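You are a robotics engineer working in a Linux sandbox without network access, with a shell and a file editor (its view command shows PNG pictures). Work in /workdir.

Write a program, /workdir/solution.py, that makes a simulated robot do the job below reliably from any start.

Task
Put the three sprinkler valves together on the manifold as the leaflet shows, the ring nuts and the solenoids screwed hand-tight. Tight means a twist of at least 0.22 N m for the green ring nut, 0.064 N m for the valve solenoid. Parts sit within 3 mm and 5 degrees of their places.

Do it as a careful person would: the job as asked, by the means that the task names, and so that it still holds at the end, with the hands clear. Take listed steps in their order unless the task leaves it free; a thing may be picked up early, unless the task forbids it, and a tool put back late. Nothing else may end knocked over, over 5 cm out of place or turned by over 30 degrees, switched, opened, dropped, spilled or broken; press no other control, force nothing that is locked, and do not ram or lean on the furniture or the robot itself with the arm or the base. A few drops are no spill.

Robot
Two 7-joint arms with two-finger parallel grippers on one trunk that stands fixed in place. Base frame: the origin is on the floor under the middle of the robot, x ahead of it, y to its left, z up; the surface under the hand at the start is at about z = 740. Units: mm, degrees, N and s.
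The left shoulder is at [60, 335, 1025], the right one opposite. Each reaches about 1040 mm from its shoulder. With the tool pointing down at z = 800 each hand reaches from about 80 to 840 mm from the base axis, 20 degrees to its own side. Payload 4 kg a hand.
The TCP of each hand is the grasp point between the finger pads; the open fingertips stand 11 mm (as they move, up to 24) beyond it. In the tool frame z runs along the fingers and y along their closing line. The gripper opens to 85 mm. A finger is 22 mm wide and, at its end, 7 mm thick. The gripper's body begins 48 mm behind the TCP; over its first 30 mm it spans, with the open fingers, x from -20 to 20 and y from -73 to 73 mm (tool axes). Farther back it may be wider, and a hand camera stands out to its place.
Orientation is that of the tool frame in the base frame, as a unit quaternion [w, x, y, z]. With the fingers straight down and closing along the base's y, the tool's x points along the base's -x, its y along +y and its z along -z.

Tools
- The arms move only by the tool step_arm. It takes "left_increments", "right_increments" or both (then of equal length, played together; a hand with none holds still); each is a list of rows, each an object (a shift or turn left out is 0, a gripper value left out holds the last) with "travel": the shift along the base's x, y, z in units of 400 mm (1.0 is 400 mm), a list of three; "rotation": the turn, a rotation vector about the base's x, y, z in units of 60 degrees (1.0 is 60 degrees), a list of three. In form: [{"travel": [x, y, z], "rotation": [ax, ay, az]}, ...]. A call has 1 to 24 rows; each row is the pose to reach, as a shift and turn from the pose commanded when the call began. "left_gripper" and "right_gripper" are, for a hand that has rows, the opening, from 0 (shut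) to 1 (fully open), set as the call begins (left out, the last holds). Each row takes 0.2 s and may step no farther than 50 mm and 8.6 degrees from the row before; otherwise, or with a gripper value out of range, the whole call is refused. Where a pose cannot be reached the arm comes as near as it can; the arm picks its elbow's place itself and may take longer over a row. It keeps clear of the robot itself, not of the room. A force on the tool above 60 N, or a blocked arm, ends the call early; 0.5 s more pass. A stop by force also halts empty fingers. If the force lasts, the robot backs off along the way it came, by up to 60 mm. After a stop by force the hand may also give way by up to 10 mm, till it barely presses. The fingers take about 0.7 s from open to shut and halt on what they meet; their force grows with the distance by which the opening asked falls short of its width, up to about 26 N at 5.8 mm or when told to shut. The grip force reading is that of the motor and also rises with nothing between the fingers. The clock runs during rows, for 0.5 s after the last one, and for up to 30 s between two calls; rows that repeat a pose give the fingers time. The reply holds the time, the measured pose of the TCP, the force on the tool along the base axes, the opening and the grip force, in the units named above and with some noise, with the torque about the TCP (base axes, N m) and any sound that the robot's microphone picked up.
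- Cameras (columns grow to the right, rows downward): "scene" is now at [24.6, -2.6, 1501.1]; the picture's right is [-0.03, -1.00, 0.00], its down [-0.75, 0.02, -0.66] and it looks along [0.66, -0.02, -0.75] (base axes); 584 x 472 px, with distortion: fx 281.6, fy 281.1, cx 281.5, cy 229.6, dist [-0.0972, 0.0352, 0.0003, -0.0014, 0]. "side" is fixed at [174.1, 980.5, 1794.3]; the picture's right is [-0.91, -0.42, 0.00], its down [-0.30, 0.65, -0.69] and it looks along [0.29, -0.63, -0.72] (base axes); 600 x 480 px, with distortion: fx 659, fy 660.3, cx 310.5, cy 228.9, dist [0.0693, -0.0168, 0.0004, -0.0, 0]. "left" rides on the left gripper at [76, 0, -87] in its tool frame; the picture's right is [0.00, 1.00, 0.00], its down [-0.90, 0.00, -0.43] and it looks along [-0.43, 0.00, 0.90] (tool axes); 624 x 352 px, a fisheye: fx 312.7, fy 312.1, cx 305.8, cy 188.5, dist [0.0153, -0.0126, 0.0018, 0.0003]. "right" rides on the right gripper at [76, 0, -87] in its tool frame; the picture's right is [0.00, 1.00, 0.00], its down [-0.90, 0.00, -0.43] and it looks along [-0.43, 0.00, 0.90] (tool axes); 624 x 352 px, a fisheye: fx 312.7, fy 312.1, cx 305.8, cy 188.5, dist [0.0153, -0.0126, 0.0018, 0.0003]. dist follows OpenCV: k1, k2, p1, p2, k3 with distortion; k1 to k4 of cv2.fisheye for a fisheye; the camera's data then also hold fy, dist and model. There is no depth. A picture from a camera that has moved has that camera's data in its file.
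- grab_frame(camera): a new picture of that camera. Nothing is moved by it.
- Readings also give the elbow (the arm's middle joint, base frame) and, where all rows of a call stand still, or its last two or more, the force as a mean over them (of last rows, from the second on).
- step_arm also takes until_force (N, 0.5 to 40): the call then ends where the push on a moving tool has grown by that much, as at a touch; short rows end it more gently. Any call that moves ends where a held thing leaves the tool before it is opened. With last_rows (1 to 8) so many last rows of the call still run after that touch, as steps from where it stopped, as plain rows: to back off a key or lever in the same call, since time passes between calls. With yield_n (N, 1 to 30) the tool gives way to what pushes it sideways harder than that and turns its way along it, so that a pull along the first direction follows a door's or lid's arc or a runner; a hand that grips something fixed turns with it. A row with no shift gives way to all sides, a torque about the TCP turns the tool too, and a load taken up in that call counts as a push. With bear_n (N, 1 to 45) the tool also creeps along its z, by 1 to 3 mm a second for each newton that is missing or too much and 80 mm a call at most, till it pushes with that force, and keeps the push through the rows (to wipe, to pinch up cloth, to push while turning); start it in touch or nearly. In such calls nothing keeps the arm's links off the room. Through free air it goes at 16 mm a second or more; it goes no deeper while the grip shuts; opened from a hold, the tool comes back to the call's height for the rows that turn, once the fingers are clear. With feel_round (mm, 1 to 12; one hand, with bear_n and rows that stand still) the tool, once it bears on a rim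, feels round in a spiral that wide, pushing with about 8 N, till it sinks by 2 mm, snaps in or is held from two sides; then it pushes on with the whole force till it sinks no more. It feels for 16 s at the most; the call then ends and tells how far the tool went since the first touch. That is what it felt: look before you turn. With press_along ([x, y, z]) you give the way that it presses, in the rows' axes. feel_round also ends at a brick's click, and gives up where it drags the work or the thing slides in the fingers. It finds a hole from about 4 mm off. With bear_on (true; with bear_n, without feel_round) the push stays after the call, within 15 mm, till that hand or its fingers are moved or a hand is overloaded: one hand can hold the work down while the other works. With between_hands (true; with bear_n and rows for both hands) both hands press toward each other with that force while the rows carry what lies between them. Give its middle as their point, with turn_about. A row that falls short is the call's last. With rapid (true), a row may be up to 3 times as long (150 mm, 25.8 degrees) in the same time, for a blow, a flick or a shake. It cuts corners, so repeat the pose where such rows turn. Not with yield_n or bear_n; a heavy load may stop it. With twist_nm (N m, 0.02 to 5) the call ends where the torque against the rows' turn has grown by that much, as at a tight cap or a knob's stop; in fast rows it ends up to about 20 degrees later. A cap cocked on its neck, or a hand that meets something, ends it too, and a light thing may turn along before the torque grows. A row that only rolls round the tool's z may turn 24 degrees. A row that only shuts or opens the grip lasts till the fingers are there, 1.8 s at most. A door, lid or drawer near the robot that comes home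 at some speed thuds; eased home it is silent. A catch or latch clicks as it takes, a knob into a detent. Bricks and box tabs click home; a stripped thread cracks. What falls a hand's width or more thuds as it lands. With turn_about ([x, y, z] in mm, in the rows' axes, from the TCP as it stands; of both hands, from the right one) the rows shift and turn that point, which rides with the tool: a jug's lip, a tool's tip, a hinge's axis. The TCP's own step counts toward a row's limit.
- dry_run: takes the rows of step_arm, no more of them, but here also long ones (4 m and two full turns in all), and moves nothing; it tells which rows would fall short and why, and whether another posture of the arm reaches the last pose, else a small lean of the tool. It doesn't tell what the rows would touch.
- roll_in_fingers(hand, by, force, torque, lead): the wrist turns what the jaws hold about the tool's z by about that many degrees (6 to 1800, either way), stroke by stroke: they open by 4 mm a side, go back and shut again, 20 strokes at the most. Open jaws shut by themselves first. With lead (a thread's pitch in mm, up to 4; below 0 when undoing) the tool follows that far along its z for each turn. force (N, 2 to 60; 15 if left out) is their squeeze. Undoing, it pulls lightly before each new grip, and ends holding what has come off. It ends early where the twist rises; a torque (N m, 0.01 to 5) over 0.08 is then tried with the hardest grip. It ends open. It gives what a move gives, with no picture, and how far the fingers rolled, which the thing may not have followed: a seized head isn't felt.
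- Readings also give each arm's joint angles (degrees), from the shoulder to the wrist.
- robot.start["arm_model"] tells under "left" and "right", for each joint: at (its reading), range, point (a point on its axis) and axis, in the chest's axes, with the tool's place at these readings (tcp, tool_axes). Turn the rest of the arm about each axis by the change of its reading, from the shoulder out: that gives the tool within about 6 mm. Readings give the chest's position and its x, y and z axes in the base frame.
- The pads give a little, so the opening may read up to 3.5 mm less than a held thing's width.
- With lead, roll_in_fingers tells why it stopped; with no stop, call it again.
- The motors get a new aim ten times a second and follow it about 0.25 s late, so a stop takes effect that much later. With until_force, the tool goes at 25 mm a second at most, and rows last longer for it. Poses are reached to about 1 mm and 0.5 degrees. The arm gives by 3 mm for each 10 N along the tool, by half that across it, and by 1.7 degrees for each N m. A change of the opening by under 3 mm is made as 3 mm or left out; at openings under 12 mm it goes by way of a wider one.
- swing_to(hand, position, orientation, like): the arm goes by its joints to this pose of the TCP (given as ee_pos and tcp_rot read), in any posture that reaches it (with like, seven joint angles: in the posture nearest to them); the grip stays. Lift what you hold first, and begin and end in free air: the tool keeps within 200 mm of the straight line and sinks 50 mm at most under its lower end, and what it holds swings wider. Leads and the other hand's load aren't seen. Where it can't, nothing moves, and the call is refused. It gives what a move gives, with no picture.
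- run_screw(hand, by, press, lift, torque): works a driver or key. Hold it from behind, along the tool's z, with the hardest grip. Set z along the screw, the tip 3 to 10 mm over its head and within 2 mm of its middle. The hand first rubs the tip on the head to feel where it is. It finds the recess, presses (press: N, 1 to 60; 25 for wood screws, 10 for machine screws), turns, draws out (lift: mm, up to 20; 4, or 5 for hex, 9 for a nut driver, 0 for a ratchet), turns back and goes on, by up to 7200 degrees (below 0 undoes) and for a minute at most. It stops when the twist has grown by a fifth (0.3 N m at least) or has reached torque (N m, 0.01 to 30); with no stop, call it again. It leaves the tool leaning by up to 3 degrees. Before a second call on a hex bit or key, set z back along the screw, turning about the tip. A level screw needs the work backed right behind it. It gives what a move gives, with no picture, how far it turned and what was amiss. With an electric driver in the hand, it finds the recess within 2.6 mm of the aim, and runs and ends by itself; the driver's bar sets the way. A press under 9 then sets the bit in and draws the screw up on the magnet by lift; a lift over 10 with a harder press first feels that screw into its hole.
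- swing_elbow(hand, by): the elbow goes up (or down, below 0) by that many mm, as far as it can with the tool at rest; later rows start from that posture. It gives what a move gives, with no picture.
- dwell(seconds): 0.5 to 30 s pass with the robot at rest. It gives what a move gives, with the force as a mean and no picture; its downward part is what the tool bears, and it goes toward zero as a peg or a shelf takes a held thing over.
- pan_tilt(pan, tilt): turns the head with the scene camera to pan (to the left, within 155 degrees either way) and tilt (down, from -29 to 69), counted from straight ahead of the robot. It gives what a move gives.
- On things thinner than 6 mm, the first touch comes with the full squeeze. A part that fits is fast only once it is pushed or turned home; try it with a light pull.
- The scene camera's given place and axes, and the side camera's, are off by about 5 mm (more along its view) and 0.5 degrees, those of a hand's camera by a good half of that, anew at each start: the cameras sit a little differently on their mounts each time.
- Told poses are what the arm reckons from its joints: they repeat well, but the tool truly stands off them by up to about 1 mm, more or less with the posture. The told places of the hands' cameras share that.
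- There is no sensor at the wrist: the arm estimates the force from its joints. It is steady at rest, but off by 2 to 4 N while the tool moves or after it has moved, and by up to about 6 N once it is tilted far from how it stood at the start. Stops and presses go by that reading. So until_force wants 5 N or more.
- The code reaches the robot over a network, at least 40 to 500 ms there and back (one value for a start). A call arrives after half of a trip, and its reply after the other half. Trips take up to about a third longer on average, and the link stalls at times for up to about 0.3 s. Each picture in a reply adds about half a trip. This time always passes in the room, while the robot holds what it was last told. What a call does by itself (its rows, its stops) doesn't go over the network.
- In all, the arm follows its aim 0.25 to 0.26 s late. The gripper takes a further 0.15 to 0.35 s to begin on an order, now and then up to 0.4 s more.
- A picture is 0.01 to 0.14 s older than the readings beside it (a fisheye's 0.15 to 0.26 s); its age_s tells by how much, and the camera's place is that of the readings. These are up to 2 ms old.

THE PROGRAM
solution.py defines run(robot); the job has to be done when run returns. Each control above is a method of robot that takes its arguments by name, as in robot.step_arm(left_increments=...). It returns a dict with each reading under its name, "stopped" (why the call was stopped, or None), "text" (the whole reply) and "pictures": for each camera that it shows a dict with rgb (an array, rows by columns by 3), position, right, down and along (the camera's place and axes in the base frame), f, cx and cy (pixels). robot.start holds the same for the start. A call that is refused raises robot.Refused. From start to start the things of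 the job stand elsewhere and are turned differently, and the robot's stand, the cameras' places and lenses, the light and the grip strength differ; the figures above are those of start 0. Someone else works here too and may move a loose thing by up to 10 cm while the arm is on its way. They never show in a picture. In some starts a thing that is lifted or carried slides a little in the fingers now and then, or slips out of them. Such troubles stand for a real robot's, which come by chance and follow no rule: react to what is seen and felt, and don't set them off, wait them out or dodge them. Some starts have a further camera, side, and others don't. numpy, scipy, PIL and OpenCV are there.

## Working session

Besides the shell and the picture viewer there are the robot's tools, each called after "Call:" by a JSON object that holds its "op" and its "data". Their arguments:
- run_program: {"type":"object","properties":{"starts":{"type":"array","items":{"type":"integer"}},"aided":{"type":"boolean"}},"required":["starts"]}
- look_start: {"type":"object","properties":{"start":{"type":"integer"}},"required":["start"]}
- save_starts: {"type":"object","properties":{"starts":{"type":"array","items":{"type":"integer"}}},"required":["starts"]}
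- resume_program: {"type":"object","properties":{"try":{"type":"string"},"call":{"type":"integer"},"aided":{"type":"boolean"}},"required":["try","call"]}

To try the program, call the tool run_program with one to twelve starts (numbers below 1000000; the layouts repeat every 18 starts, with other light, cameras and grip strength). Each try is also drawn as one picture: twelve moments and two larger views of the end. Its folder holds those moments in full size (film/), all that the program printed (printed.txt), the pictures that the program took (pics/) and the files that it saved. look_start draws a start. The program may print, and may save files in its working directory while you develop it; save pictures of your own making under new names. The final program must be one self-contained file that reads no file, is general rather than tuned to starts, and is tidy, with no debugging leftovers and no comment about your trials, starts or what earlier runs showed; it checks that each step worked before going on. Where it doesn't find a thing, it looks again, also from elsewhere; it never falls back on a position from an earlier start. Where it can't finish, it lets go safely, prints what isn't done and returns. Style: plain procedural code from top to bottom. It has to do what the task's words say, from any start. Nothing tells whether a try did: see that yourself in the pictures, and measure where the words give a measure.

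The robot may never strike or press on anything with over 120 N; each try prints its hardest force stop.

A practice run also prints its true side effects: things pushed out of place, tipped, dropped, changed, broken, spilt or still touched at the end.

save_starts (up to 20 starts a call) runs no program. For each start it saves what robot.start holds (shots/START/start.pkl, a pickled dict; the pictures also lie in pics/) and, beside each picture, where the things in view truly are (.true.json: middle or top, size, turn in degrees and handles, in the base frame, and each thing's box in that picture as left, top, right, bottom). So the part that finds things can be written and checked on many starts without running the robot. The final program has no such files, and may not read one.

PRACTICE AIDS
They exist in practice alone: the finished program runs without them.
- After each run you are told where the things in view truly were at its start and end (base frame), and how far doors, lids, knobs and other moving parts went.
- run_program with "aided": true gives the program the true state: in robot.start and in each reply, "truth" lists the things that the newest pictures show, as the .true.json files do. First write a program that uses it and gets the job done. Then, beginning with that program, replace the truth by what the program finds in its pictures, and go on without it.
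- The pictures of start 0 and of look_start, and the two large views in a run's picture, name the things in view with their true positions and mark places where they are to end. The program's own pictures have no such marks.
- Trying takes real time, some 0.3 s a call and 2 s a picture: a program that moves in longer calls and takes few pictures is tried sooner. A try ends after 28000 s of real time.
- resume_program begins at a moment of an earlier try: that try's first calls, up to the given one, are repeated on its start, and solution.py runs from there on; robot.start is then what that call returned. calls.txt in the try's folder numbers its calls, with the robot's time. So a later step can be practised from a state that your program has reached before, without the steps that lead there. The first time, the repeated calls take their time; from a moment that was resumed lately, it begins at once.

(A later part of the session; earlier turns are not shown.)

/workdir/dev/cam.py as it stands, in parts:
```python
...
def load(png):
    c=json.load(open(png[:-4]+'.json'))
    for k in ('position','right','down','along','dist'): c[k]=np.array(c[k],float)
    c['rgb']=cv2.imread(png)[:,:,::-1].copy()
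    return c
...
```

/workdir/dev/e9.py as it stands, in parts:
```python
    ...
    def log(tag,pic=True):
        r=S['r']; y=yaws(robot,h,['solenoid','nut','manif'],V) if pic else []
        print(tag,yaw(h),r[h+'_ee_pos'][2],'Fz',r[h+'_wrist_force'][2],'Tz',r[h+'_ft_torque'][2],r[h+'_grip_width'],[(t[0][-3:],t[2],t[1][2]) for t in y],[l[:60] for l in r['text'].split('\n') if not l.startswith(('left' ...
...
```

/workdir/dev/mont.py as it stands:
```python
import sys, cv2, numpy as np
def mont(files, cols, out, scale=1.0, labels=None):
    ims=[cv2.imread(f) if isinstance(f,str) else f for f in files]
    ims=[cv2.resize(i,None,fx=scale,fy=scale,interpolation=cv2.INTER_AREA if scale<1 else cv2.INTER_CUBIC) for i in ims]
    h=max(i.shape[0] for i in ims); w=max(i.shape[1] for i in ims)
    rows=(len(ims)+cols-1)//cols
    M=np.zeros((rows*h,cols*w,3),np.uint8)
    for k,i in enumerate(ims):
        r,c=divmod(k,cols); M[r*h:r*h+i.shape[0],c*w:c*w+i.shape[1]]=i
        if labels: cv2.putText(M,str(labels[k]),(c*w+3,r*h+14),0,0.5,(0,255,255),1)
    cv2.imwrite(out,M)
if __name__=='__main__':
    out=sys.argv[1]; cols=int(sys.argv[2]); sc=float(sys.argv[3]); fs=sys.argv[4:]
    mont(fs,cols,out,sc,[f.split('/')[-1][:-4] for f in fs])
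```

```bash
cd /workdir; cat dev/t3.py | head -60; cat dev/t5.py; python3 - <<'EOF'
import pickle,json
s=pickle.load(open('shots/0/start.pkl','rb'))
print(s.keys()); 
import pprint; pprint.pprint(s['arm_model'],width=200,compact=True)
EOF
```

```text
from fit0 import *
from mont import mont
np.set_printoptions(precision=2,suppress=True,linewidth=200)
ld=lambda n,r='004': load(f'../runs/{r}_start0/pics/{n:03d}_left.png')
V=[ld(n) for n in [25,27,30,32,35,37,40,42,44,48,60,63,119,121]]+[ld(n,'003') for n in (46,51)]
x=np.r_[-1.9,0,0,0,0.2,0,365,100,757,90,180,50,60,17]
for span in (8,6,4,3,2,2):
    P,T=rack(x[6:]); M=[find(corrected(c,x[:6]),P,T,span) for c in V]
    def res(x):
        P,T=rack(x[6:])
        return np.concatenate([(((project(corrected(c,x[:6]),P)-q)*n).sum(1))[ok] for c,(q,n,ok) in zip(V,M)]+[[(x[2])*3]])
    r=least_squares(res,x,loss='cauchy',f_scale=span/5); x=r.x
print(x,np.median(abs(r.fun))); E=x[:6]
def geo(name,views,f,p0,box=60):
    p=np.array(p0,float); views=[corrected(c,E) for c in views]
    for span in (4,3,2,2,1.5,1.5):
        M=[]
        for c in views:
            P,T,vis=revolve(*f(p),c['position']); q,n,ok=find(c,P,T,span); M.append((q,n,ok&vis))
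        def res(p):
            return np.concatenate([((project(c,revolve(*f(p),c['position'])[0])-q)*n).sum(1)[ok] for c,(q,n,ok) in zip(views,M)]+[(p-p0)*0.05])
        r=least_squares(res,p,loss='cauchy',f_scale=span/5,diff_step=1e-5,max_nfev=8); p=r.x
    print(name,p,np.median(abs(r.fun)))
    out=[]
    for c in views[:2]:
        P,T,vis=revolve(*f(p),c['position']); u=project(c,P[vis]).mean(0).astype(int)
        out.append(draw(c,P[vis],4,(max(u[0]-50,0),max(u[1]-50,0),u[0]+50,u[1]+50)))
    return out

O=[]
E[2]=-1.0
f=lambda p:([(-p[5],0,p[3],p[4]),(-p[5]-p[7],-p[5],p[3]-3,p[6])],p[:3])
O+=geo('valve',[ld(n) for n in (53,60,56,63)],f,[566,63,806,23,19,10,14,10])
geo('valve',[ld(n) for n in (53,60,56,63)],f,[569,-32,806,23,19,10,14,10])
geo('valve',[ld(n) for n in (53,60,56,63)],f,[563,157,806,23,19,10,14,10])
O+=geo('nut',[ld(n) for n in (179,182)],lambda p:([(0,p[5],p[3],p[4])],p[:3]),[450,-80,1025,29,18,18])[:1]
def crop(c,P,s=4,h=50):
    u=project(corrected(c,E),np.array(P,float)).astype(int); i=c['rgb'][max(0,u[1]-h):u[1]+h,max(0,u[0]-h):u[0]+h,::-1]
    return cv2.resize((255*(i/255.)**.6).astype('uint8'),None,fx=s,fy=s,interpolation=cv2.INTER_CUBIC)
O+=[crop(ld(27),[404,223,754],5,40),crop(ld(119),[404,223,754],4,50),crop(ld(95),[590,322,749],8,25),crop(ld(30),[430,165,749],8,25),crop(ld(155),[450,-80,1020],8,25)]
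mont(O,4,'m1.png')
# ortho of the solenoid in its own axis plane
c=corrected(ld(27),E); g=np.arange(-35,35,0.125); U,W=np.meshgrid(g,g[100:-100]); a=np.radians(-44)
P=np.stack([404+U*np.cos(a)-W*np.sin(a),223+U*np.sin(a)+W*np.cos(a),754+0*U],-1)
im=sample(c['rgb'],project(c,P))[:,:,::-1]; im=(255*(im/255.)**.6).astype('uint8').copy()
for k in range(-30,31,5): cv2.line(im,(int((k+35)*8),0),(int((k+35)*8),20 if k%10 else 40),(255,255,255)); cv2.line(im,(0,int((k+22.5)*8)),(20,int((k+22.5)*8)),(255,255,255))
M=cv2.imread('m1.png'); M=np.vstack([M,np.zeros((360,M.shape[1],3),'uint8')]); M[-360:,:560]=im[:360]
c=corrected(ld(31,'003'),E); g=np.arange(-200,200,0.4); U,W=np.meshgrid(g,g[50:-50:1]); 
cv2.imwrite('m1.png',M); print(c['position'])
from fit0 import *
import os,glob
np.set_printoptions(precision=2,suppress=True,linewidth=200)
c=load('../shots/0/pics/000_scene.png'); print('wall',onplane(c,[(415,368),(421,385)],0))
ST={}
def ring(o,r,z): a=np.arange(12)*np.pi/6; return np.c_[o[0]+r*np.cos(a),o[1]+r*np.sin(a),0*a+z]
for i in os.listdir('../shots'):
  for h in ('left','right'):
    c=load(f'../shots/{i}/pics/000_{h}.png'); f=cv2.GaussianBlur(c['rgb'].astype(np.float32),(0,0),0.8)
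    g=f+4; m=(g[...,0]/g[...,1]>1.35)&(g[...,1]/g[...,2]<1.35)&(f[...,0]>40); tab=np.median(f[m],0)
    ST.setdefault('tabraw',[]).append([[tab[0],tab[0]/tab[1],tab[2]/tab[1]]])
    n=f/tab*np.array([150,84,78.])
    for t in json.load(open(f'../shots/{i}/pics/000_{h}.true.json'))['things']:
        o=np.array(t['centre']); u=project(c,o)
        if not(60<u[0]<560 and 30<u[1]<220): continue
        def add(k,P):
            v=sample(n,project(c,np.array(P))[None])[0]+4; ST.setdefault(k,[]).append(np.c_[v[:,1],v[:,0]/v[:,1],v[:,2]/v[:,1]])
        k=t['name'].split()[-1]
        if k=='nut': add(k,ring(o,23.5,758)); add('table',ring(o,48,740))
        if k=='bonnet': add(k,ring(o,11,770)); add('table',ring(o,45,740))
        if k=='diaphragm': add(k,ring(o,13,751)); add('post',[o+[0,0,10]]); add('table',ring(o,35,740))
        if k=='spring': add(k,ring(o,6,750))
        if k=='solenoid':
            a=np.radians(t['yaw']+90); d=np.array([np.cos(a),np.sin(a),0]); add('yellow',[o-9*d+[0,0,14]]); add('solblack',[o+5*d+[0,0,14]])
        if k=='manifold':
            R=Rot.from_euler('z',t['yaw'],degrees=True)
            add('pipe',o+R.apply([[x,52,15] for x in (-100,-50,0,50,100)])); add('board',o+R.apply([[x,y,-21] for x in (-48,48) for y in(-50,-10)])); add('valve',o+R.apply([[x+y,-14,33] for x in (-95,0,95) for y in(-21,21)]))
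for k,v in ST.items():
    v=np.vstack(v); print(k.ljust(10),len(v),'G',np.percentile(v[:,0],[2,15,50,85,98]).round(),'R/G',np.percentile(v[:,1],[2,15,50,85,98]),'B/G',np.percentile(v[:,2],[2,15,50,85,98]))
c=load('../runs/004_start0/pics/025_left.png'); print([c['rgb'][v,u].tolist() for u,v in ((260,170),(350,150),(310,168),(216,168),(400,168),(300,60),(300,230),(560,180))])
dict_keys(['stopped', 'text', 'clock', 'left_ee_pos', 'left_tcp_rot', 'left_wrist_force', 'left_ft_torque', 'left_grip_width', 'left_finger_force', 'left_joint angles', 'left_elbow', 'right_ee_pos', 'right_tcp_rot', 'right_wrist_force', 'right_ft_torque', 'right_grip_width', 'right_finger_force', 'right_joint angles', 'right_elbow', 'chest position', 'chest axes', 'head pan, tilt', 'pictures', 'arm_model'])
{'left': {'at': [-1.42, 12.6, -29.42, 85.66, 6.22, 83.38, 151.8],
          'axis': [[0.0, 0.0, -1.0], [-0.0247, 0.9997, 0.0], [0.2181, 0.0054, 0.9759], [0.4576, 0.8827, -0.1072], [0.876, -0.4682, -0.1157], [0.4714, 0.8819, 0.0004], [-0.0003, 0.0006, -1.0]],
          'point': [[60.0, 330.0, -128.4], [59.9, 335.4, 0.0], [105.6, 342.9, 205.3], [148.6, 338.4, 411.3], [328.2, 235.2, 387.9], [421.0, 185.4, 375.6], [420.8, 185.4, 208.1]],
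          'range': [[-175.0, 175.0], [-126.0, 126.0], [-175.0, 175.0], [2.0, 145.0], [-175.0, 175.0], [-117.0, 117.0], [-175.0, 175.0]],
          'slides': [False, False, False, False, False, False, False],
          'tcp': [420.8, 185.4, 66.1],
          'tool_axes': [[-1.0, -0.0013, 0.0003], [-0.0013, 1.0, 0.0006], [-0.0003, 0.0006, -1.0]]},
 'right': {'at': [-29.85, 29.25, -66.66, 80.74, 26.72, 86.97, 144.66],
           'axis': [[0.0, 0.0, 1.0], [0.4977, 0.8673, 0.0], [-0.4238, 0.2432, -0.8725], [-0.4977, 0.7423, 0.4487], [-0.8151, -0.5771, 0.0506], [-0.5778, 0.8162, -0.0005], [-0.0021, -0.0009, 1.0]],
           'point': [[60.0, -330.0, -128.4], [57.3, -334.7, 0.0], [143.3, -391.4, 183.6], [229.3, -437.8, 370.0], [396.0, -312.8, 362.3], [482.3, -251.5, 356.9], [482.5, -251.2, 189.5]],
           'range': [[-175.0, 175.0], [-126.0, 126.0], [-175.0, 175.0], [2.0, 145.0], [-175.0, 175.0], [-117.0, 117.0], [-175.0, 175.0]],
           'slides': [False, False, False, False, False, False, False],
           'tcp': [482.8, -251.1, 47.4],
           'tool_axes': [[-1.0, 0.0007, -0.0021], [0.0007, 1.0, 0.0009], [0.0021, 0.0009, -1.0]]}}
```

```bash
cd /workdir; cat > dev/lay.py <<'EOF'
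import json,glob,numpy as np
def things(n):
    out=[]
    for m in range(0,1000000):
        break
    for d in glob.glob('shots/*'):
        if int(d.split('/')[1])%18!=n%18: continue
        for f in glob.glob(d+'/pics/*.true.json'):
            for t in json.load(open(f))['things']:
                if not any(t['name']==o['name'] and np.hypot(*(np.array(t['centre'][:2])-o['centre'][:2]))<15 for o in out): out.append(t)
    return out
if __name__=='__main__':
  for n in range(18):
    T=things(n); M=[t for t in T if 'manif' in t['name']][0]; a=np.radians(M['yaw']); u=np.array([np.cos(a),np.sin(a)]); v=np.array([u[1],-u[0]])
    V=[np.array(M['centre'][:2])+k*95*u+14.3*v for k in(-1,0,1)]
    dl=lambda p:np.hypot(p[0]-60,p[1]-335); dr=lambda p:np.hypot(p[0]-60,p[1]+335)
    P=[t for t in T if t['name'].startswith(('valve','green'))]
    H=[t for t in T if 'holder' in t['name']]
    print(n,len(P),'V L',[int(dl(p)) for p in V],'R',[int(dr(p)) for p in V],'H',[(h['centre'][:2],h['yaw']) for h in H],'notL',[(t['name'].split()[-1][:3],int(dl(t['centre'])),int(dr(t['centre']))) for t in P if not 250<dl(t['centre'])<705])
EOF
python3 dev/lay.py
```

```text
0 15 V L [627, 574, 532] R [591, 642, 703] H [] notL [('dia', 722, 1021), ('bon', 713, 559), ('nut', 718, 451), ('nut', 761, 353), ('nut', 843, 578)]
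1 15 V L [407, 427, 466] R [749, 671, 598] H [] notL [('bon', 738, 720), ('sol', 216, 645)]
2 15 V L [569, 523, 491] R [567, 631, 702] H [] notL [('bon', 722, 647), ('nut', 718, 352), ('nut', 739, 529), ('nut', 850, 646)]
3 15 V L [413, 431, 467] R [708, 625, 545] H [] notL [('bon', 710, 263), ('sol', 161, 658), ('nut', 766, 506)]
4 15 V L [464, 491, 534] R [737, 665, 599] H [] notL [('dia', 707, 1081), ('nut', 711, 411)]
5 15 V L [355, 365, 398] R [767, 684, 605] H [] notL [('spr', 178, 770), ('sol', 241, 543)]
6 15 V L [570, 568, 582] R [724, 804, 887] H [] notL []
7 15 V L [356, 387, 437] R [673, 591, 513] H [] notL [('dia', 242, 743), ('bon', 709, 389), ('dia', 172, 666)]
8 15 V L [547, 587, 639] R [748, 692, 646] H [] notL [('dia', 774, 908), ('bon', 847, 604), ('nut', 868, 777), ('sol', 720, 862), ('nut', 763, 820), ('nut', 790, 450), ('sol', 733, 567)]
9 15 V L [541, 588, 645] R [668, 610, 561] H [] notL [('bon', 756, 240), ('bon', 778, 590), ('nut', 725, 330), ('sol', 230, 639), ('nut', 781, 417)]
10 15 V L [447, 480, 528] R [689, 615, 548] H [] notL [('bon', 798, 525), ('nut', 850, 728)]
11 15 V L [584, 617, 663] R [755, 695, 643] H [] notL [('dia', 811, 1070), ('bon', 717, 547), ('spr', 721, 867), ('bon', 852, 723), ('nut', 808, 435), ('nut', 805, 537), ('sol', 797, 760)]
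12 15 V L [507, 523, 555] R [807, 736, 670] H [] notL [('dia', 803, 1097), ('bon', 709, 686), ('dia', 724, 796), ('bon', 773, 629)]
13 15 V L [457, 475, 510] R [777, 702, 633] H [] notL [('bon', 770, 607)]
14 15 V L [627, 642, 670] R [767, 694, 628] H [] notL [('bon', 855, 681), ('spr', 731, 1042), ('bon', 775, 613), ('nut', 720, 499)]
15 15 V L [396, 396, 419] R [721, 631, 542] H [] notL [('dia', 242, 838), ('spr', 201, 744), ('bon', 775, 620), ('spr', 216, 648), ('sol', 198, 587)]
16 15 V L [407, 427, 466] R [749, 671, 598] H [] notL [('spr', 205, 687)]
17 15 V L [528, 477, 441] R [722, 768, 822] H [] notL [('spr', 234, 743)]
```

```bash
cd /workdir; cat > dev/c1.py <<'EOF'
import sys; sys.path.insert(0,'dev')
import numpy as np, cv2
from mont import mont
RED,WOOD,GREEN,YELLOW,DARK,LIGHT=range(6)
def table_colour(rgb):
    f=cv2.GaussianBlur(rgb.astype(np.float32),(0,0),1.5)[:220]+4
    m=(f[...,0]/f[...,1]>1.35)&(f[...,1]/f[...,2]<1.35)&(f[...,0]>40)
    return np.median(f[m],0)-4
def colours(rgb,table):
    img=cv2.GaussianBlur(rgb.astype(np.float32),(0,0),0.7)*(np.array([150,84,78])/table)+4
    red=np.log(img[...,0]/img[...,1]); blue=np.log(img[...,2]/img[...,1])
    label=np.where(img[...,1]<60,DARK,LIGHT).astype(np.uint8)
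    label[red>0.27]=RED
    label[(blue<-0.22)&(red>0.02)&(img[...,1]>40)]=WOOD
    label[(blue<-0.68)]=YELLOW
    label[red<-0.2]=GREEN
    return label
PAL=np.array([(60,60,150),(90,160,200),(0,170,0),(0,255,255),(0,0,0),(230,230,230)],np.uint8)
if __name__=='__main__':
    O=[]
    for f in sys.argv[1:]:
        im=cv2.imread(f); rgb=im[...,::-1]; t=table_colour(rgb); print(f,t)
        O+=[im[:260],PAL[colours(rgb,t)][:260]]
    mont(O,2,'dev/m1.png')
EOF
python3 dev/c1.py shots/3/pics/000_left.png shots/8/pics/000_right.png shots/11/pics/000_left.png shots/1001/pics/000_left.png runs/012_start0/pics/121_right.png runs/012_start0/pics/154_right.png
```

```text
shots/3/pics/000_left.png [162.43083  88.43955  75.00858]
shots/8/pics/000_right.png [117.769554  63.82785   55.662952]
shots/11/pics/000_left.png [137.71234  86.80461  79.81633]
shots/1001/pics/000_left.png [184.75052 113.64352 101.10387]
runs/012_start0/pics/121_right.png [90.424995 53.491547 49.349903]
runs/012_start0/pics/154_right.png [115.33457   67.7048    62.755127]
```

View /workdir/dev/m1.png

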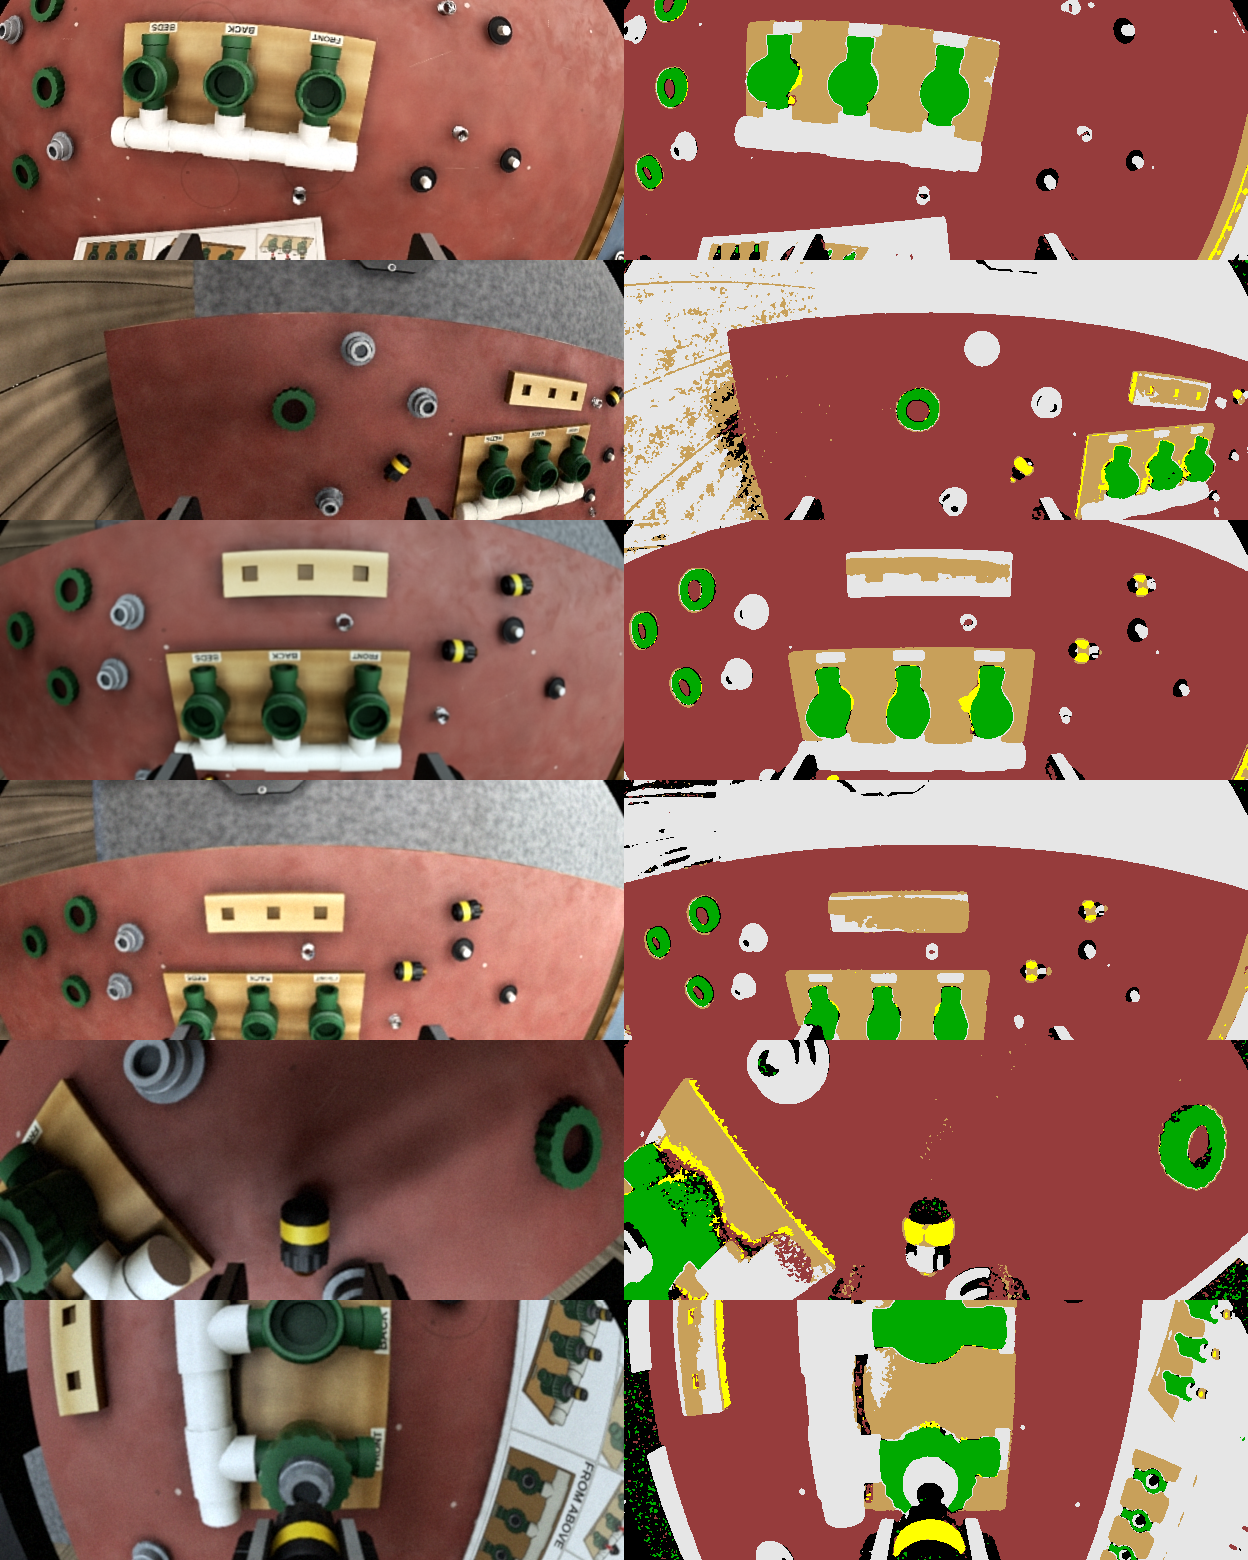

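```bash
cd /workdir; mkdir -p src; cat > src/a_head.py <<'EOF'
"""Builds up the three sprinkler valves on their manifold, in the leaflet's order.

Lengths are in mm, angles in degrees, places in the robot's base frame.
"""
from functools import lru_cache

import cv2
import numpy as np
from scipy.optimize import least_squares
from scipy.spatial.transform import Rotation

TABLE = 740.0
UP = np.array([0.0, 0.0, 1.0])

# How a colour looks beside the red table: (red, green, yellow, brightness).
COLOURS = {
    "table": (1.0, 0.0, 0.0, 0.0),
    "black": (0.0, 0.0, 0.0, -0.6),
    "grey": (0.0, 0.0, 0.0, 0.5),
    "white": (0.0, 0.0, 0.0, 0.8),
    "green": (0.0, 1.0, 0.1, -0.1),
    "yellow": (0.0, 0.0, 1.0, 0.6),
    "brass": (0.5, 0.0, 0.9, 0.1),
    "wood": (0.2, 0.0, 0.45, 0.6),
}

# A round thing is a stack of rings: (bottom, top, outer radius, inner radius, colour).
SHAPES = {
    "diaphragm": ((0, 8, 11, 0, "black"), (8, 11.5, 18.5, 0, "black"), (11.5, 26, 6, 0, "white")),
    "spring": ((0, 18, 8.5, 6.3, "grey"),),
    "bonnet": ((0, 5.5, 18, 0, "grey"), (5.5, 9.5, 22.5, 0, "grey"), (9.5, 22.5, 16.5, 0, "grey"),
               (22.5, 33, 12.5, 7.9, "grey")),
    "nut": ((0, 18, 29, 17.8, "green"),),
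    "solenoid": ((0, 8, 7, 0, "brass"), (8, 23, 14, 0, "black"), (23, 33, 14, 0, "yellow"),
                 (33, 45, 14, 0, "black"), (45, 47, 7, 0, "black")),
    "valve": ((0, 10, 22, 14, "green"), (10, 21.3, 22, 19.5, "green")),
}
EOF
cat > src/b_vision.py <<'EOF'


# ---------------------------------------------------------------- geometry

def unit(v):
    return v / np.linalg.norm(v, axis=-1, keepdims=True)


def heading(angle):
    return np.array([np.cos(np.radians(angle)), np.sin(np.radians(angle)), 0.0])


def bearing(v):
    return np.degrees(np.arctan2(v[1], v[0]))


def apart(a, b):
    """Distance between two places, seen from above."""
    return np.hypot(a[0] - b[0], a[1] - b[1])


def turned(yaw):
    return Rotation.from_euler("z", yaw, degrees=True).as_matrix()


def frame_along(axis, toward):
    """Columns x, y, z with z along the axis and x as near to 'toward' as it can be."""
    side = np.cross(axis, toward + np.array([1e-6, 2e-6, 0.0]))
    return np.column_stack([np.cross(unit(side), axis), unit(side), axis])


def length(kind):
    return SHAPES[kind][-1][1]


def radius(kind):
    return max(ring[2] for ring in SHAPES[kind])


def resting_height(kind, axis):
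    """How high a part's middle is over the surface that it lies on."""
    rise, half = axis[2], length(kind) / 2
    sag = np.sqrt(max(0.0, 1 - rise * rise))
    return max(outer * sag - (z - half) * rise for bottom, top, outer, _, _ in SHAPES[kind] for z in (bottom, top))


def ring_at(kind, points):
    """The index of the ring that each point (from the part's middle, z along it) lies in, or -1."""
    r, z = np.hypot(points[..., 0], points[..., 1]), points[..., 2] + length(kind) / 2
    index = np.full(r.shape, -1)
    for i, (bottom, top, outer, inner, _) in enumerate(SHAPES[kind]):
        index[(z >= bottom) & (z <= top) & (r < outer - 0.05) & (r >= inner + 0.05 * (inner > 0))] = i
    return index


# ---------------------------------------------------------------- pictures

def project(view, points):
    q = (points - view["position"]) @ view["axes"].T
    r = np.hypot(q[..., 0], q[..., 1]) + 1e-9
    angle = np.arctan2(r, q[..., 2])
    scale = angle * np.polyval([*view["dist"][3::-1], 1.0], np.minimum(angle, 1.3) ** 2) / r
    return q[..., :2] * scale[..., None] * view["focal"] + view["centre"]


def on_plane(view, pixels, z):
    """Where the rays through these pixels reach the height z."""
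    bent = (np.asarray(pixels, float) - view["centre"]) / view["focal"]
    r = np.linalg.norm(bent, axis=-1, keepdims=True) + 1e-9
    angle = r
    for _ in range(4):
        angle = r / np.polyval([*view["dist"][3::-1], 1.0], angle ** 2)
    ray = np.concatenate([bent / r * np.sin(angle), np.cos(angle)], -1) @ view["axes"]
    return view["position"] + ray * (z - view["position"][2]) / np.minimum(ray[..., 2:], -0.05)


def sample(image, pixels):
    u, v = np.moveaxis(np.atleast_2d(pixels)[None] if pixels.ndim < 3 else pixels, -1, 0).astype(np.float32)
    values = cv2.remap(image, u, v, cv2.INTER_LINEAR, borderMode=cv2.BORDER_REPLICATE)
    return values if pixels.ndim == 3 else values[0]


def in_sight(view, pixels, margin=3):
    """Whether pixels lie in the picture and not behind the fingers."""
    height, width = view["rgb"].shape[:2]
    u, v = pixels[..., 0], pixels[..., 1]
    aside = abs(u - view["jaw_column"])
    hidden = (v > view["finger_row"]) & (aside > view["jaw_half"]) & (aside < view["jaw_half"] + 45 + 2 * (v - view["finger_row"]))
    return (u > margin) & (u < width - margin) & (v > margin) & (v < height - margin) & ~hidden


def table_colour(rgb):
    image = cv2.GaussianBlur(rgb.astype(np.float32), (0, 0), 1.5) + 4
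    red, green, blue = np.moveaxis(image, -1, 0)
    return np.median(image[(red > 1.35 * green) & (green < 1.35 * blue) & (red > 40)], axis=0) - 4


def read_colours(view, table):
    """Adds to a view how much better than the bare table each colour explains each pixel."""
    view["smooth"] = cv2.GaussianBlur(view["rgb"].astype(np.float32), (0, 0), 0.7)
    r, g, b = np.moveaxis(np.log(view["smooth"] * np.float32([150, 84, 78] / table) + 5), -1, 0)
    red = np.clip((r - g - 0.13) / 0.25, 0, 1)
    green = np.clip((g - r - 0.08) / 0.22, 0, 1)
    yellow = np.clip((g - b - 0.12) / 0.55, 0, 1) * (1 - green)
    bare = red * (1 - yellow)
    lighting = (cv2.blur(g * bare, (41, 41)) + 0.02 * np.log(89)) / (cv2.blur(bare, (41, 41)) + 0.02)
    look = np.dstack([red, green, yellow, np.clip(g - lighting, -0.8, 0.8)]).astype(np.float32)
    misfit = {name: ((look - np.float32(c)) ** 2).sum(-1) for name, c in COLOURS.items()}
    view["gain"] = {name: misfit["table"] - misfit[name] for name in COLOURS}
    view["bare"] = bare.astype(np.float32)


def full_gain(colour):
    return np.sum((np.array(COLOURS[colour]) - COLOURS["table"]) ** 2)


@lru_cache(maxsize=None)
def appearance(kind, aspect):
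    """A part as seen from 'aspect' degrees off its axis: points by colour, their area, and a halo round it."""
    step = radius(kind) / 9
    reach = np.hypot(radius(kind), length(kind) / 2) + 7
    across, depth = np.arange(-reach, reach, step), np.arange(reach, -reach, -0.7)
    eye = np.array([np.sin(np.radians(aspect)), 0.0, np.cos(np.radians(aspect))])
    plane = across[:, None, None] * np.cross([0, 1, 0], eye) + across[None, :, None] * np.array([0, 1, 0])
    rings = ring_at(kind, plane[:, :, None] + depth[:, None] * eye)
    first = (rings >= 0).argmax(-1)
    ring = np.take_along_axis(rings, first[..., None], -1)[..., 0]
    surface = plane + depth[first][..., None] * eye
    gap = cv2.distanceTransform((ring < 0).astype(np.uint8), cv2.DIST_L2, 3) * step
    patches = [(SHAPES[kind][i][4], surface[ring == i]) for i in np.unique(ring[ring >= 0])]
    return patches, step * step, plane[(gap > 3.5) & (gap < 7)]


def match_part(view, kind, middle, axis, shifts):
    """Slides a part's picture about over the table; gives the best place with its gain, likeness and bare halo."""
    eye = unit(view["position"] - middle)
    patches, area, halo = appearance(kind, int(round(np.degrees(np.arccos(eye @ axis)) / 6)) * 6)
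    frame = frame_along(axis, eye)
    slides = project(view, middle + shifts) - project(view, middle)
    gain = sum(sample(view["gain"][colour], project(view, middle + points @ frame.T) + slides[:, None]).sum(1)
               for colour, points in patches)
    best = gain.argmax()
    around = project(view, middle + shifts[best] + halo @ frame.T)
    return {"kind": kind, "at": middle + shifts[best], "axis": axis, "gain": gain[best] * area,
            "likeness": gain[best] / sum(full_gain(colour) * len(points) for colour, points in patches),
            "halo": np.mean(sample(view["bare"], around) * in_sight(view, around))}


def grid(half, step):
    x, y = np.meshgrid(*[np.arange(-half, half + step / 2, step)] * 2)
    return np.column_stack([x.ravel(), y.ravel(), np.zeros(x.size)])


def blobs(view):
    """Pixels in the middle of the small things on the table, with each thing's radius."""
    count, label, stats, _ = cv2.connectedComponentsWithStats((view["bare"] > 0.5).astype(np.uint8))
    distance = view["position"][2] - TABLE
    holes = stats[:, cv2.CC_STAT_AREA] < (45 * view["focal"][0] / distance) ** 2
    depth = cv2.distanceTransform(((label == 0) | holes[label]).astype(np.uint8), cv2.DIST_L2, 5)
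    depth = cv2.GaussianBlur(depth, (0, 0), 1.0)
    size = 2 * int(12 * view["focal"][0] / distance) + 1
    v, u = np.nonzero((depth > 1.5) & (depth == cv2.dilate(depth, np.ones((size, size), np.uint8))))
    pixels = np.column_stack([u, v]).astype(float)
    ranges = np.linalg.norm(on_plane(view, pixels, TABLE) - view["position"], axis=1)
    radii = depth[v, u] * ranges / view["focal"][0]
    keep = in_sight(view, pixels) & (radii > 4) & (radii < 34) & (ranges < min(800, 2.2 * distance))
    return zip(pixels[keep], radii[keep])


def find_parts(view):
    """The loose parts that a picture shows."""
    found = []
    for pixel, size in blobs(view):
        guesses = []
        for kind, axes in POSTURES.items():
            if 0.4 < size / radius(kind) < 1.7:
                for axis in axes:
                    middle = on_plane(view, pixel, TABLE + resting_height(kind, axis))
                    guesses.append(match_part(view, kind, middle, axis, grid(9, 3)))
        if guesses:
            best = max(guesses, key=lambda guess: guess["gain"])
            found.append(match_part(view, best["kind"], best["at"], best["axis"], grid(3, 0.75)))
    parts = []
    for part in sorted(found, key=lambda part: -part["gain"]):
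        if part["likeness"] > 0.3 and part["halo"] > 0.5 and all(apart(part["at"], p["at"]) > 25 for p in parts):
            parts.append(part)
    return parts


POSTURES = {"diaphragm": [UP], "spring": [UP], "bonnet": [UP], "nut": [UP],
            "solenoid": [heading(angle) for angle in range(0, 360, 20)]}
EOF
cat > dev/v1.py <<'EOF'
import sys,json,glob,time; sys.path.insert(0,'dev')
exec(open('src/a_head.py').read()+open('src/b_vision.py').read())
from lay import things
from mont import mont
def load(png,w=85,table=None):
    c=json.load(open(png[:-4]+'.json'))
    v={'rgb':cv2.imread(png)[:,:,::-1].copy(),'position':np.array(c['position'],float),'axes':np.array([c['right'],c['down'],c['along']],float),
       'dist':c['dist'],'focal':np.array([c['f'],c['fy']]),'centre':np.array([c['cx'],c['cy']]),'jaw_column':308,'jaw_half':w*1.12+5,'finger_row':222}
    read_colours(v,table_colour(v['rgb']) if table is None else table); return v
if __name__=='__main__':
    ST={};FP=[];miss=[];t0=time.time();n=0
    TT={k:things(k) for k in range(18)}
    for d in sorted(glob.glob('shots/*')):
        N=int(d.split('/')[1]); T=[t for t in TT[N%18] if t['name'].startswith(('valve','green'))]
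        for h in('left','right'):
            v=load(f'{d}/pics/000_{h}.png'); P=find_parts(v); n+=1; hit=set()
            for p in P:
                t=min(T,key=lambda t:apart(t['centre'],p['at']))
                if apart(t['centre'],p['at'])<22 and t['name'].endswith(p['kind']):
                    hit.add(id(t)); da=(bearing(p['axis'])-t['yaw']-90+180)%360-180 if p['kind']=='solenoid' else 0
                    ST.setdefault(p['kind'],[]).append([p['likeness'],p['halo'],apart(t['centre'],p['at']),abs(da)])
                else: FP.append((N,h,p['kind'],p['at'].round(),round(p['likeness'],2),round(p['halo'],2),t['name'][-6:],round(apart(t['centre'],p['at']))))
            for t in T:
                c=np.array(t['centre']); u=project(v,c)
                if id(t) not in hit and 30<u[0]<594 and 20<u[1]<205 and np.linalg.norm(c-v['position'])<680: miss.append((N,h,t['name'],t['centre'],u.round()))
    print('s/pic',(time.time()-t0)/n)
    for k,v in ST.items(): print(k,len(v)); print(np.percentile(v,[0,5,50,95,100],axis=0).T.round(2))
    print('FP'); [print(f) for f in FP]; print('miss'); [print(m) for m in miss]
EOF
python3 dev/v1.py
```

```text
s/pic 0.1810053156481849
nut 183
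[[ 0.57  0.64  0.7   0.79  0.84]
 [ 0.56  0.79  0.96  0.99  1.  ]
 [ 0.2   0.77  3.62  9.64 12.47]
 [ 0.    0.    0.    0.    0.  ]]
bonnet 164
[[ 0.66  0.78  0.97  1.07  1.12]
 [ 0.51  0.65  1.    1.    1.  ]
 [ 0.24  0.72  3.42  8.8  12.5 ]
 [ 0.    0.    0.    0.    0.  ]]
solenoid 91
[[3.100e-01 3.200e-01 4.200e-01 5.300e-01 6.200e-01]
 [5.100e-01 5.700e-01 9.700e-01 1.000e+00 1.000e+00]
 [2.000e-02 1.060e+00 3.480e+00 8.030e+00 1.242e+01]
 [0.000e+00 1.000e+00 1.650e+02 1.795e+02 1.800e+02]]
diaphragm 116
[[ 0.35  0.43  0.6   0.8   0.83]
 [ 0.56  0.7   1.    1.    1.  ]
 [ 0.31  1.36  4.36 10.61 12.57]
 [ 0.    0.    0.    0.    0.  ]]
spring 106
[[ 0.3   0.36  0.57  0.87  1.02]
 [ 0.55  0.71  1.    1.    1.  ]
 [ 0.27  1.09  3.8  10.79 16.75]
 [ 0.    0.    0.    0.    0.  ]]
FP
(1001, 'right', 'spring', array([770., -39., 749.]), np.float64(0.6), np.float32(0.53), 'lenoid', 9)
(11, 'right', 'spring', array([543., 306., 749.]), np.float64(0.78), np.float32(0.64), 'lenoid', 15)
(18, 'right', 'diaphragm', array([ 880., -381.,  753.]), np.float64(0.54), np.float32(0.52), 'ng nut', 264)
(23, 'right', 'diaphragm', array([362., 588., 753.]), np.float64(0.38), np.float32(0.58), 'lenoid', 1)
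(8, 'right', 'diaphragm', array([453., 304., 753.]), np.float64(0.44), np.float32(0.68), 'lenoid', 3)
(9, 'right', 'diaphragm', array([ 843., -425.,  753.]), np.float64(0.31), np.float32(0.57), 'bonnet', 314)
miss
(0, 'left', 'valve spring', [430.0, 165.0, 749.0], array([291., 111.]))
(0, 'right', 'valve solenoid', [404.0, 223.0, 754.0], array([585.,  84.]))
(1, 'right', 'valve solenoid', [268.0, 276.0, 754.0], array([576.,  22.]))
(12, 'left', 'green ring nut', [348.0, -81.0, 749.0], array([47., 40.]))
(13, 'left', 'valve solenoid', [426.0, 485.0, 754.0], array([525., 122.]))
(15, 'left', 'valve solenoid', [311.0, 484.0, 754.0], array([532.,  41.]))
(16, 'left', 'valve spring', [555.0, 554.0, 749.0], array([497., 189.]))
(19, 'left', 'valve spring', [621.0, 433.0, 749.0], array([476., 205.]))
(19, 'right', 'valve solenoid', [268.0, 276.0, 754.0], array([569.,  34.]))
(20, 'right', 'valve spring', [482.0, 300.0, 749.0], array([566., 156.]))
(23, 'right', 'valve spring', [423.0, 434.0, 749.0], array([564., 152.]))
(24, 'right', 'valve solenoid', [351.0, 289.0, 754.0], array([592.,  27.]))
(5, 'left', 'valve spring', [423.0, 434.0, 749.0], array([338.,  32.]))
(5, 'right', 'valve diaphragm', [502.0, 460.0, 753.0], array([569., 197.]))
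(5, 'right', 'valve spring', [423.0, 434.0, 749.0], array([571., 156.]))
(54321, 'left', 'valve solenoid', [311.0, 484.0, 754.0], array([541.,  41.]))
(6, 'left', 'valve solenoid', [405.0, 579.0, 754.0], array([507.,  80.]))
(6, 'left', 'valve solenoid', [351.0, 289.0, 754.0], array([310.,  22.]))
(6, 'right', 'valve solenoid', [351.0, 289.0, 754.0], array([567.,  75.]))
(8, 'left', 'valve spring', [474.0, 245.0, 749.0], array([407.,  72.]))
(9, 'left', 'valve spring', [429.0, 111.0, 749.0], array([336.,  24.]))
```

```bash
cd /workdir; cat > src/c_edges.py <<'EOF'


# ---------------------------------------------------------------- fine measuring by edges

def rectangle(x, half_x, half_y, count):
    """Points and tangents along the sides of a level rectangle."""
    along = np.linspace(-0.85, 0.85, count)[:, None]
    ex, ey, centre = heading(0), heading(90), np.array([x, 0, 0])
    sides = [(centre + along * half_x * ex + s * half_y * ey, ex) for s in (-1, 1)]
    sides += [(centre + along * half_y * ey + s * half_x * ex, ey) for s in (-1, 1)]
    return [(points, np.broadcast_to(tangent, points.shape)) for points, tangent in sides]


def edges(kind, eye):
    """The edges that show from 'eye', as points and tangents in the thing's own frame."""
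    if kind == "holder":
        lines = rectangle(0, HOLDER_SIZE[0] / 2, HOLDER_SIZE[1] / 2, 30)
        for x in HOLES:
            lines += rectangle(x, HOLE_WIDTH / 2, HOLE_WIDTH / 2, 6)
        return np.vstack([p for p, _ in lines]), np.vstack([t for _, t in lines])
    angles = np.arange(0, 360, 7.5)
    outward, onward = np.array([heading(a) for a in angles]), np.array([heading(a + 90) for a in angles])
    circles, lines = set(), []
    for bottom, top, outer, inner, _ in SHAPES[kind]:
        circles |= {(outer, bottom), (outer, top)} | ({(inner, top)} if inner else set())
        graze = np.degrees(np.arccos(min(1.0, outer / (np.hypot(eye[0], eye[1]) + 1e-9))))
        heights = np.arange(bottom + 1, top - 0.9, 1.5)[:, None] * UP
        lines += [(outer * heading(bearing(eye) + s * graze) + heights, np.broadcast_to(UP, heights.shape)) for s in (-1, 1)]
    lines += [(r * outward + z * UP, onward) for r, z in sorted(circles)]
    points = np.vstack([p for p, _ in lines]) - length(kind) / 2 * UP
    sight = points[:, None] + unit(eye - points)[:, None] * np.arange(0.7, 60, 0.7)[:, None]
    shown = (ring_at(kind, sight) < 0).all(1)
    return points[shown], np.vstack([t for _, t in lines])[shown]


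def find_edges(view, points, tangents, span):
    """The strongest edge across each of these points, within 'span' pixels: its pixel, its normal, whether found."""
    pixels = project(view, points)
    along = unit(project(view, points + 0.1 * tangents) - pixels + 1e-12)
    normals = np.column_stack([along[:, 1], -along[:, 0]])
    steps = np.arange(-span - 0.75, span + 0.76, 0.25)
    line = pixels[:, None] + steps[:, None] * normals[:, None]
    values = sum(sample(view["smooth"], line + k * along[:, None]) for k in (-1, 0, 1)) / 3
    slope = np.linalg.norm(values[:, 6:] - values[:, :-6], axis=2)
    peak, rows = np.clip(slope.argmax(1), 1, slope.shape[1] - 2), np.arange(len(points))
    before, top, after = slope[rows, peak - 1], slope[rows, peak], slope[rows, peak + 1]
    offset = steps[peak + 3] + 0.25 * np.clip(0.5 * (before - after) / (before - 2 * top + after - 1e-9), -1, 1)
    return pixels + offset[:, None] * normals, normals, (top >= before) & (top >= after) & (top > 5)


def fit_edges(kind, views, place, start, spans, covered=None):
    """Adjusts 'start' till the edges fit; place(values, view) gives the view, the thing's middle and its frame.

    Gives the values and the share of the edges that were found where they belong.
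    """
    values = np.array(start, float)
    for span in spans:
        pairs, expected = [], 0
        for view in views:
            seen, middle, frame = place(values, view)
            points, tangents = edges(kind, (seen["position"] - middle) @ frame)
            placed = middle + points @ frame.T
            shown = in_sight(seen, project(seen, placed))
            if covered:
                shown &= ~covered(seen, placed)
            if shown.any():
                pixels, normals, found = find_edges(seen, placed[shown], tangents[shown] @ frame.T, span)
                pairs.append((view, points[shown][found], pixels[found], normals[found]))
                expected += shown.sum()
        if sum(len(pair[1]) for pair in pairs) < 15:
            return values, 0.0

        def misses(trial):
            out = [0.03 * (trial - start)]
            for view, points, pixels, normals in pairs:
                seen, middle, frame = place(trial, view)
                out.append(((project(seen, middle + points @ frame.T) - pixels) * normals).sum(1))
            return np.concatenate(out)

        result = least_squares(misses, values, loss="cauchy", f_scale=span / 5, max_nfev=12)
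        values = result.x
    return values, np.sum(abs(result.fun[len(values):]) < 0.9) / expected


def remounted(view, error):
    """The view from a camera that sits off its told place by error[:3] and turned by error[3:], in its own axes."""
    axes = view["axes"]
    return {**view, "position": view["position"] + error[:3] @ axes,
            "axes": Rotation.from_rotvec(error[3:6], degrees=True).as_matrix() @ axes}
EOF
cat >> src/a_head.py <<'EOF'
HOLDER_SIZE, HOLDER_TOP = (180.0, 50.0), TABLE + 18
HOLES, HOLE_WIDTH = (-60.0, 0.0, 60.0), 17.0
EOF
cat > dev/v2.py <<'EOF'
import sys; sys.path.insert(0,'dev')
from v1 import *
exec(open('src/c_edges.py').read(),sys.modules['v1'].__dict__)
from v1 import *
np.set_printoptions(precision=2,suppress=True,linewidth=200)
def drawn(v,kind,middle,frame,s=4,h=55,gamma=0.6):
    P,T=edges(kind,(v['position']-middle)@frame); U=project(v,middle+P@frame.T); c=project(v,middle)
    M=np.array([[s,0,h*s-c[0]*s],[0,s,h*s-c[1]*s]])
    im=cv2.warpAffine((255*(v['rgb'][...,::-1]/255.)**gamma).astype('uint8'),M,(2*h*s,2*h*s),flags=cv2.INTER_CUBIC)
    for u in U: cv2.circle(im,tuple(np.round(M@[*u,1]).astype(int)),1,(255,255,0),-1)
    return im
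if __name__=='__main__':
    ld=lambda n,w=51,r='012':load(f'runs/{r}_start0/pics/{n:03d}_right.png',w)
    V=[ld(137,28),ld(140,46),ld(143),ld(145),ld(147),ld(152,28),ld(154,28)]
    t=time.time()
    x,q=fit_edges('holder',V,lambda x,v:(remounted(v,x[:6]),np.array([x[6],x[7],758]),turned(x[8])),[0]*6+[365,100,90],(8,6,4,3,2,2)); print(x,q,time.time()-t)
    E=x[:6]; O=[]
    for n,w,m,a in((121,51,[461,-151,754],-heading(146)),(123,51,[461,-151,754],-heading(146)),(126,51,[461,-151,754],-heading(146)),(143,46,[364,40,773.5],UP),(145,46,[364,40,773.5],UP),(140,46,[364,40,773.5],UP),(164,41,[567.5,-32,849.7],UP)):
        v=remounted(ld(n,w),E); m=np.array(m,float)
        x,q=fit_edges('solenoid',[v],lambda x,v:(v,m+[x[0],x[1],0],frame_along(a,heading(50))),[0,0],(5,3,2)); print(n,x,q)
        O.append(drawn(v,'solenoid',m+[*x,0],frame_along(a,heading(50)),h=50 if n in (121,123,143,145) else 66,s=4 if n in (121,123,143,145) else 3))
    v=remounted(ld(120,51,'011'),E); m=np.array([461,-151,754.]); O.append(drawn(v,'solenoid',m,frame_along(-heading(146),heading(50)),h=50))
    mont(O,4,'dev/m1.png')
EOF
python3 dev/v2.py
```

```text
[-81.92   1.32  -4.2   -0.52  -0.08  -0.06 284.46 100.15  89.78] 0.7987742594484167 0.18590307235717773
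121 [-2.26 -0.43] 0.0
123 [-1.17  0.15] 0.0
126 [2.04 1.45] 0.09433962264150944
143 [3.6  0.27] 0.200836820083682
145 [0.26 1.34] 0.1452991452991453
140 [-1.48 -0.55] 0.24260355029585798
164 [-0.44  1.06] 0.20588235294117646
```

View /workdir/dev/m1.png

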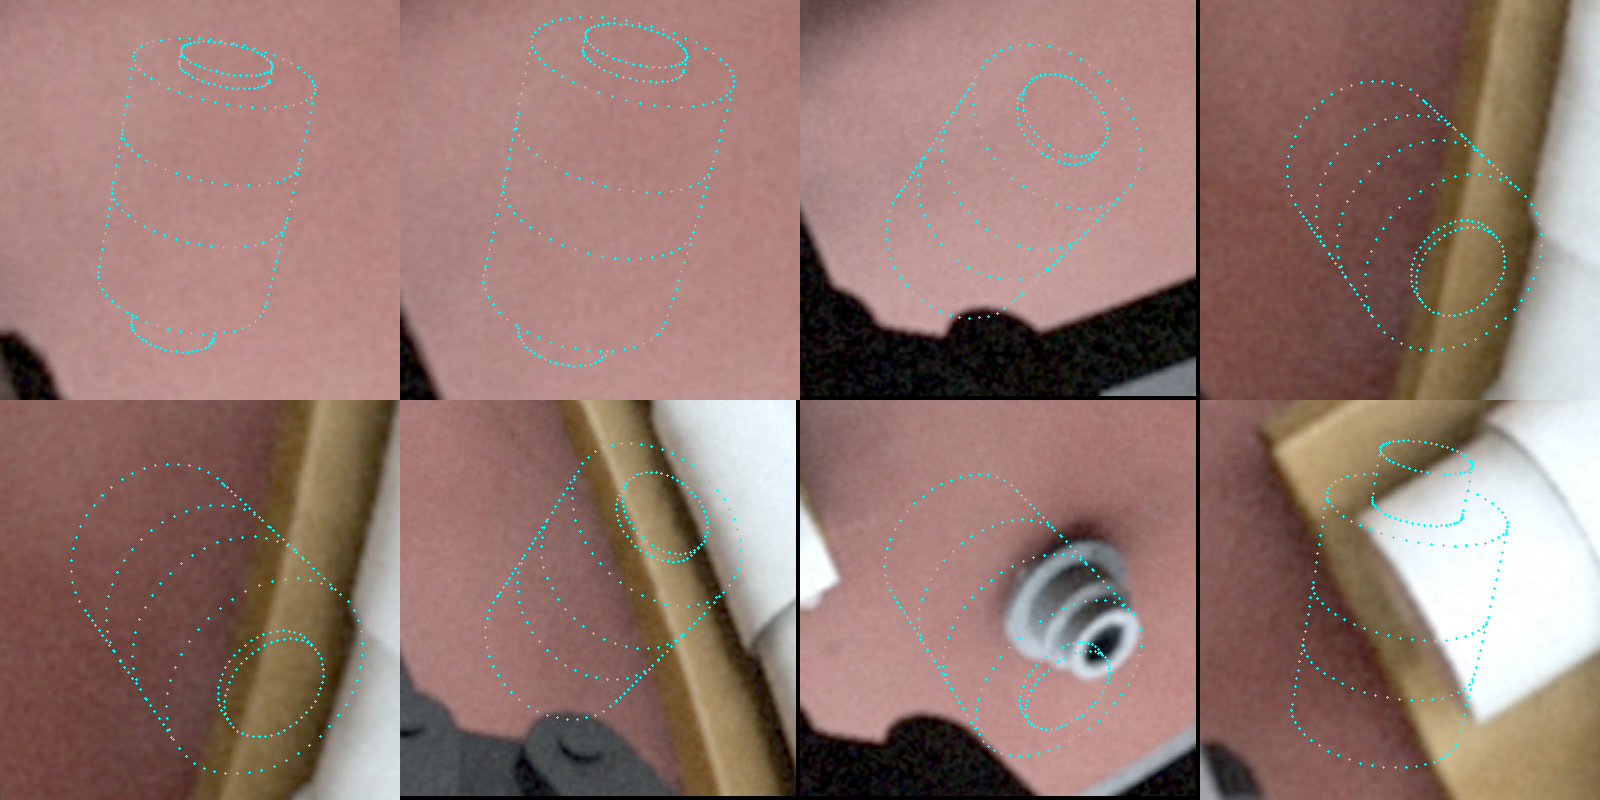

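```bash
cd /workdir; sed -i 's/np.array(\[x\[6\],x\[7\],758\]),turned(x\[8\]))/np.array([365,100,758]),turned(x[8]))/' dev/v2.py; python3 dev/v2.py
```

```text
[ -1.29   1.25  -3.86  -0.5   -0.04  -0.07 365.   100.    89.77] 0.7997957099080695 0.16299748420715332
121 [0.44 2.06] 0.25096525096525096
123 [-0.21  2.19] 0.24313725490196078
126 [-2.37  2.5 ] 0.20869565217391303
143 [ 0.09 -2.17] 0.3347457627118644
145 [ 0.11 -2.14] 0.2974137931034483
140 [0.16 1.19] 0.35344827586206895
164 [1.32 1.35] 0.33620689655172414
```

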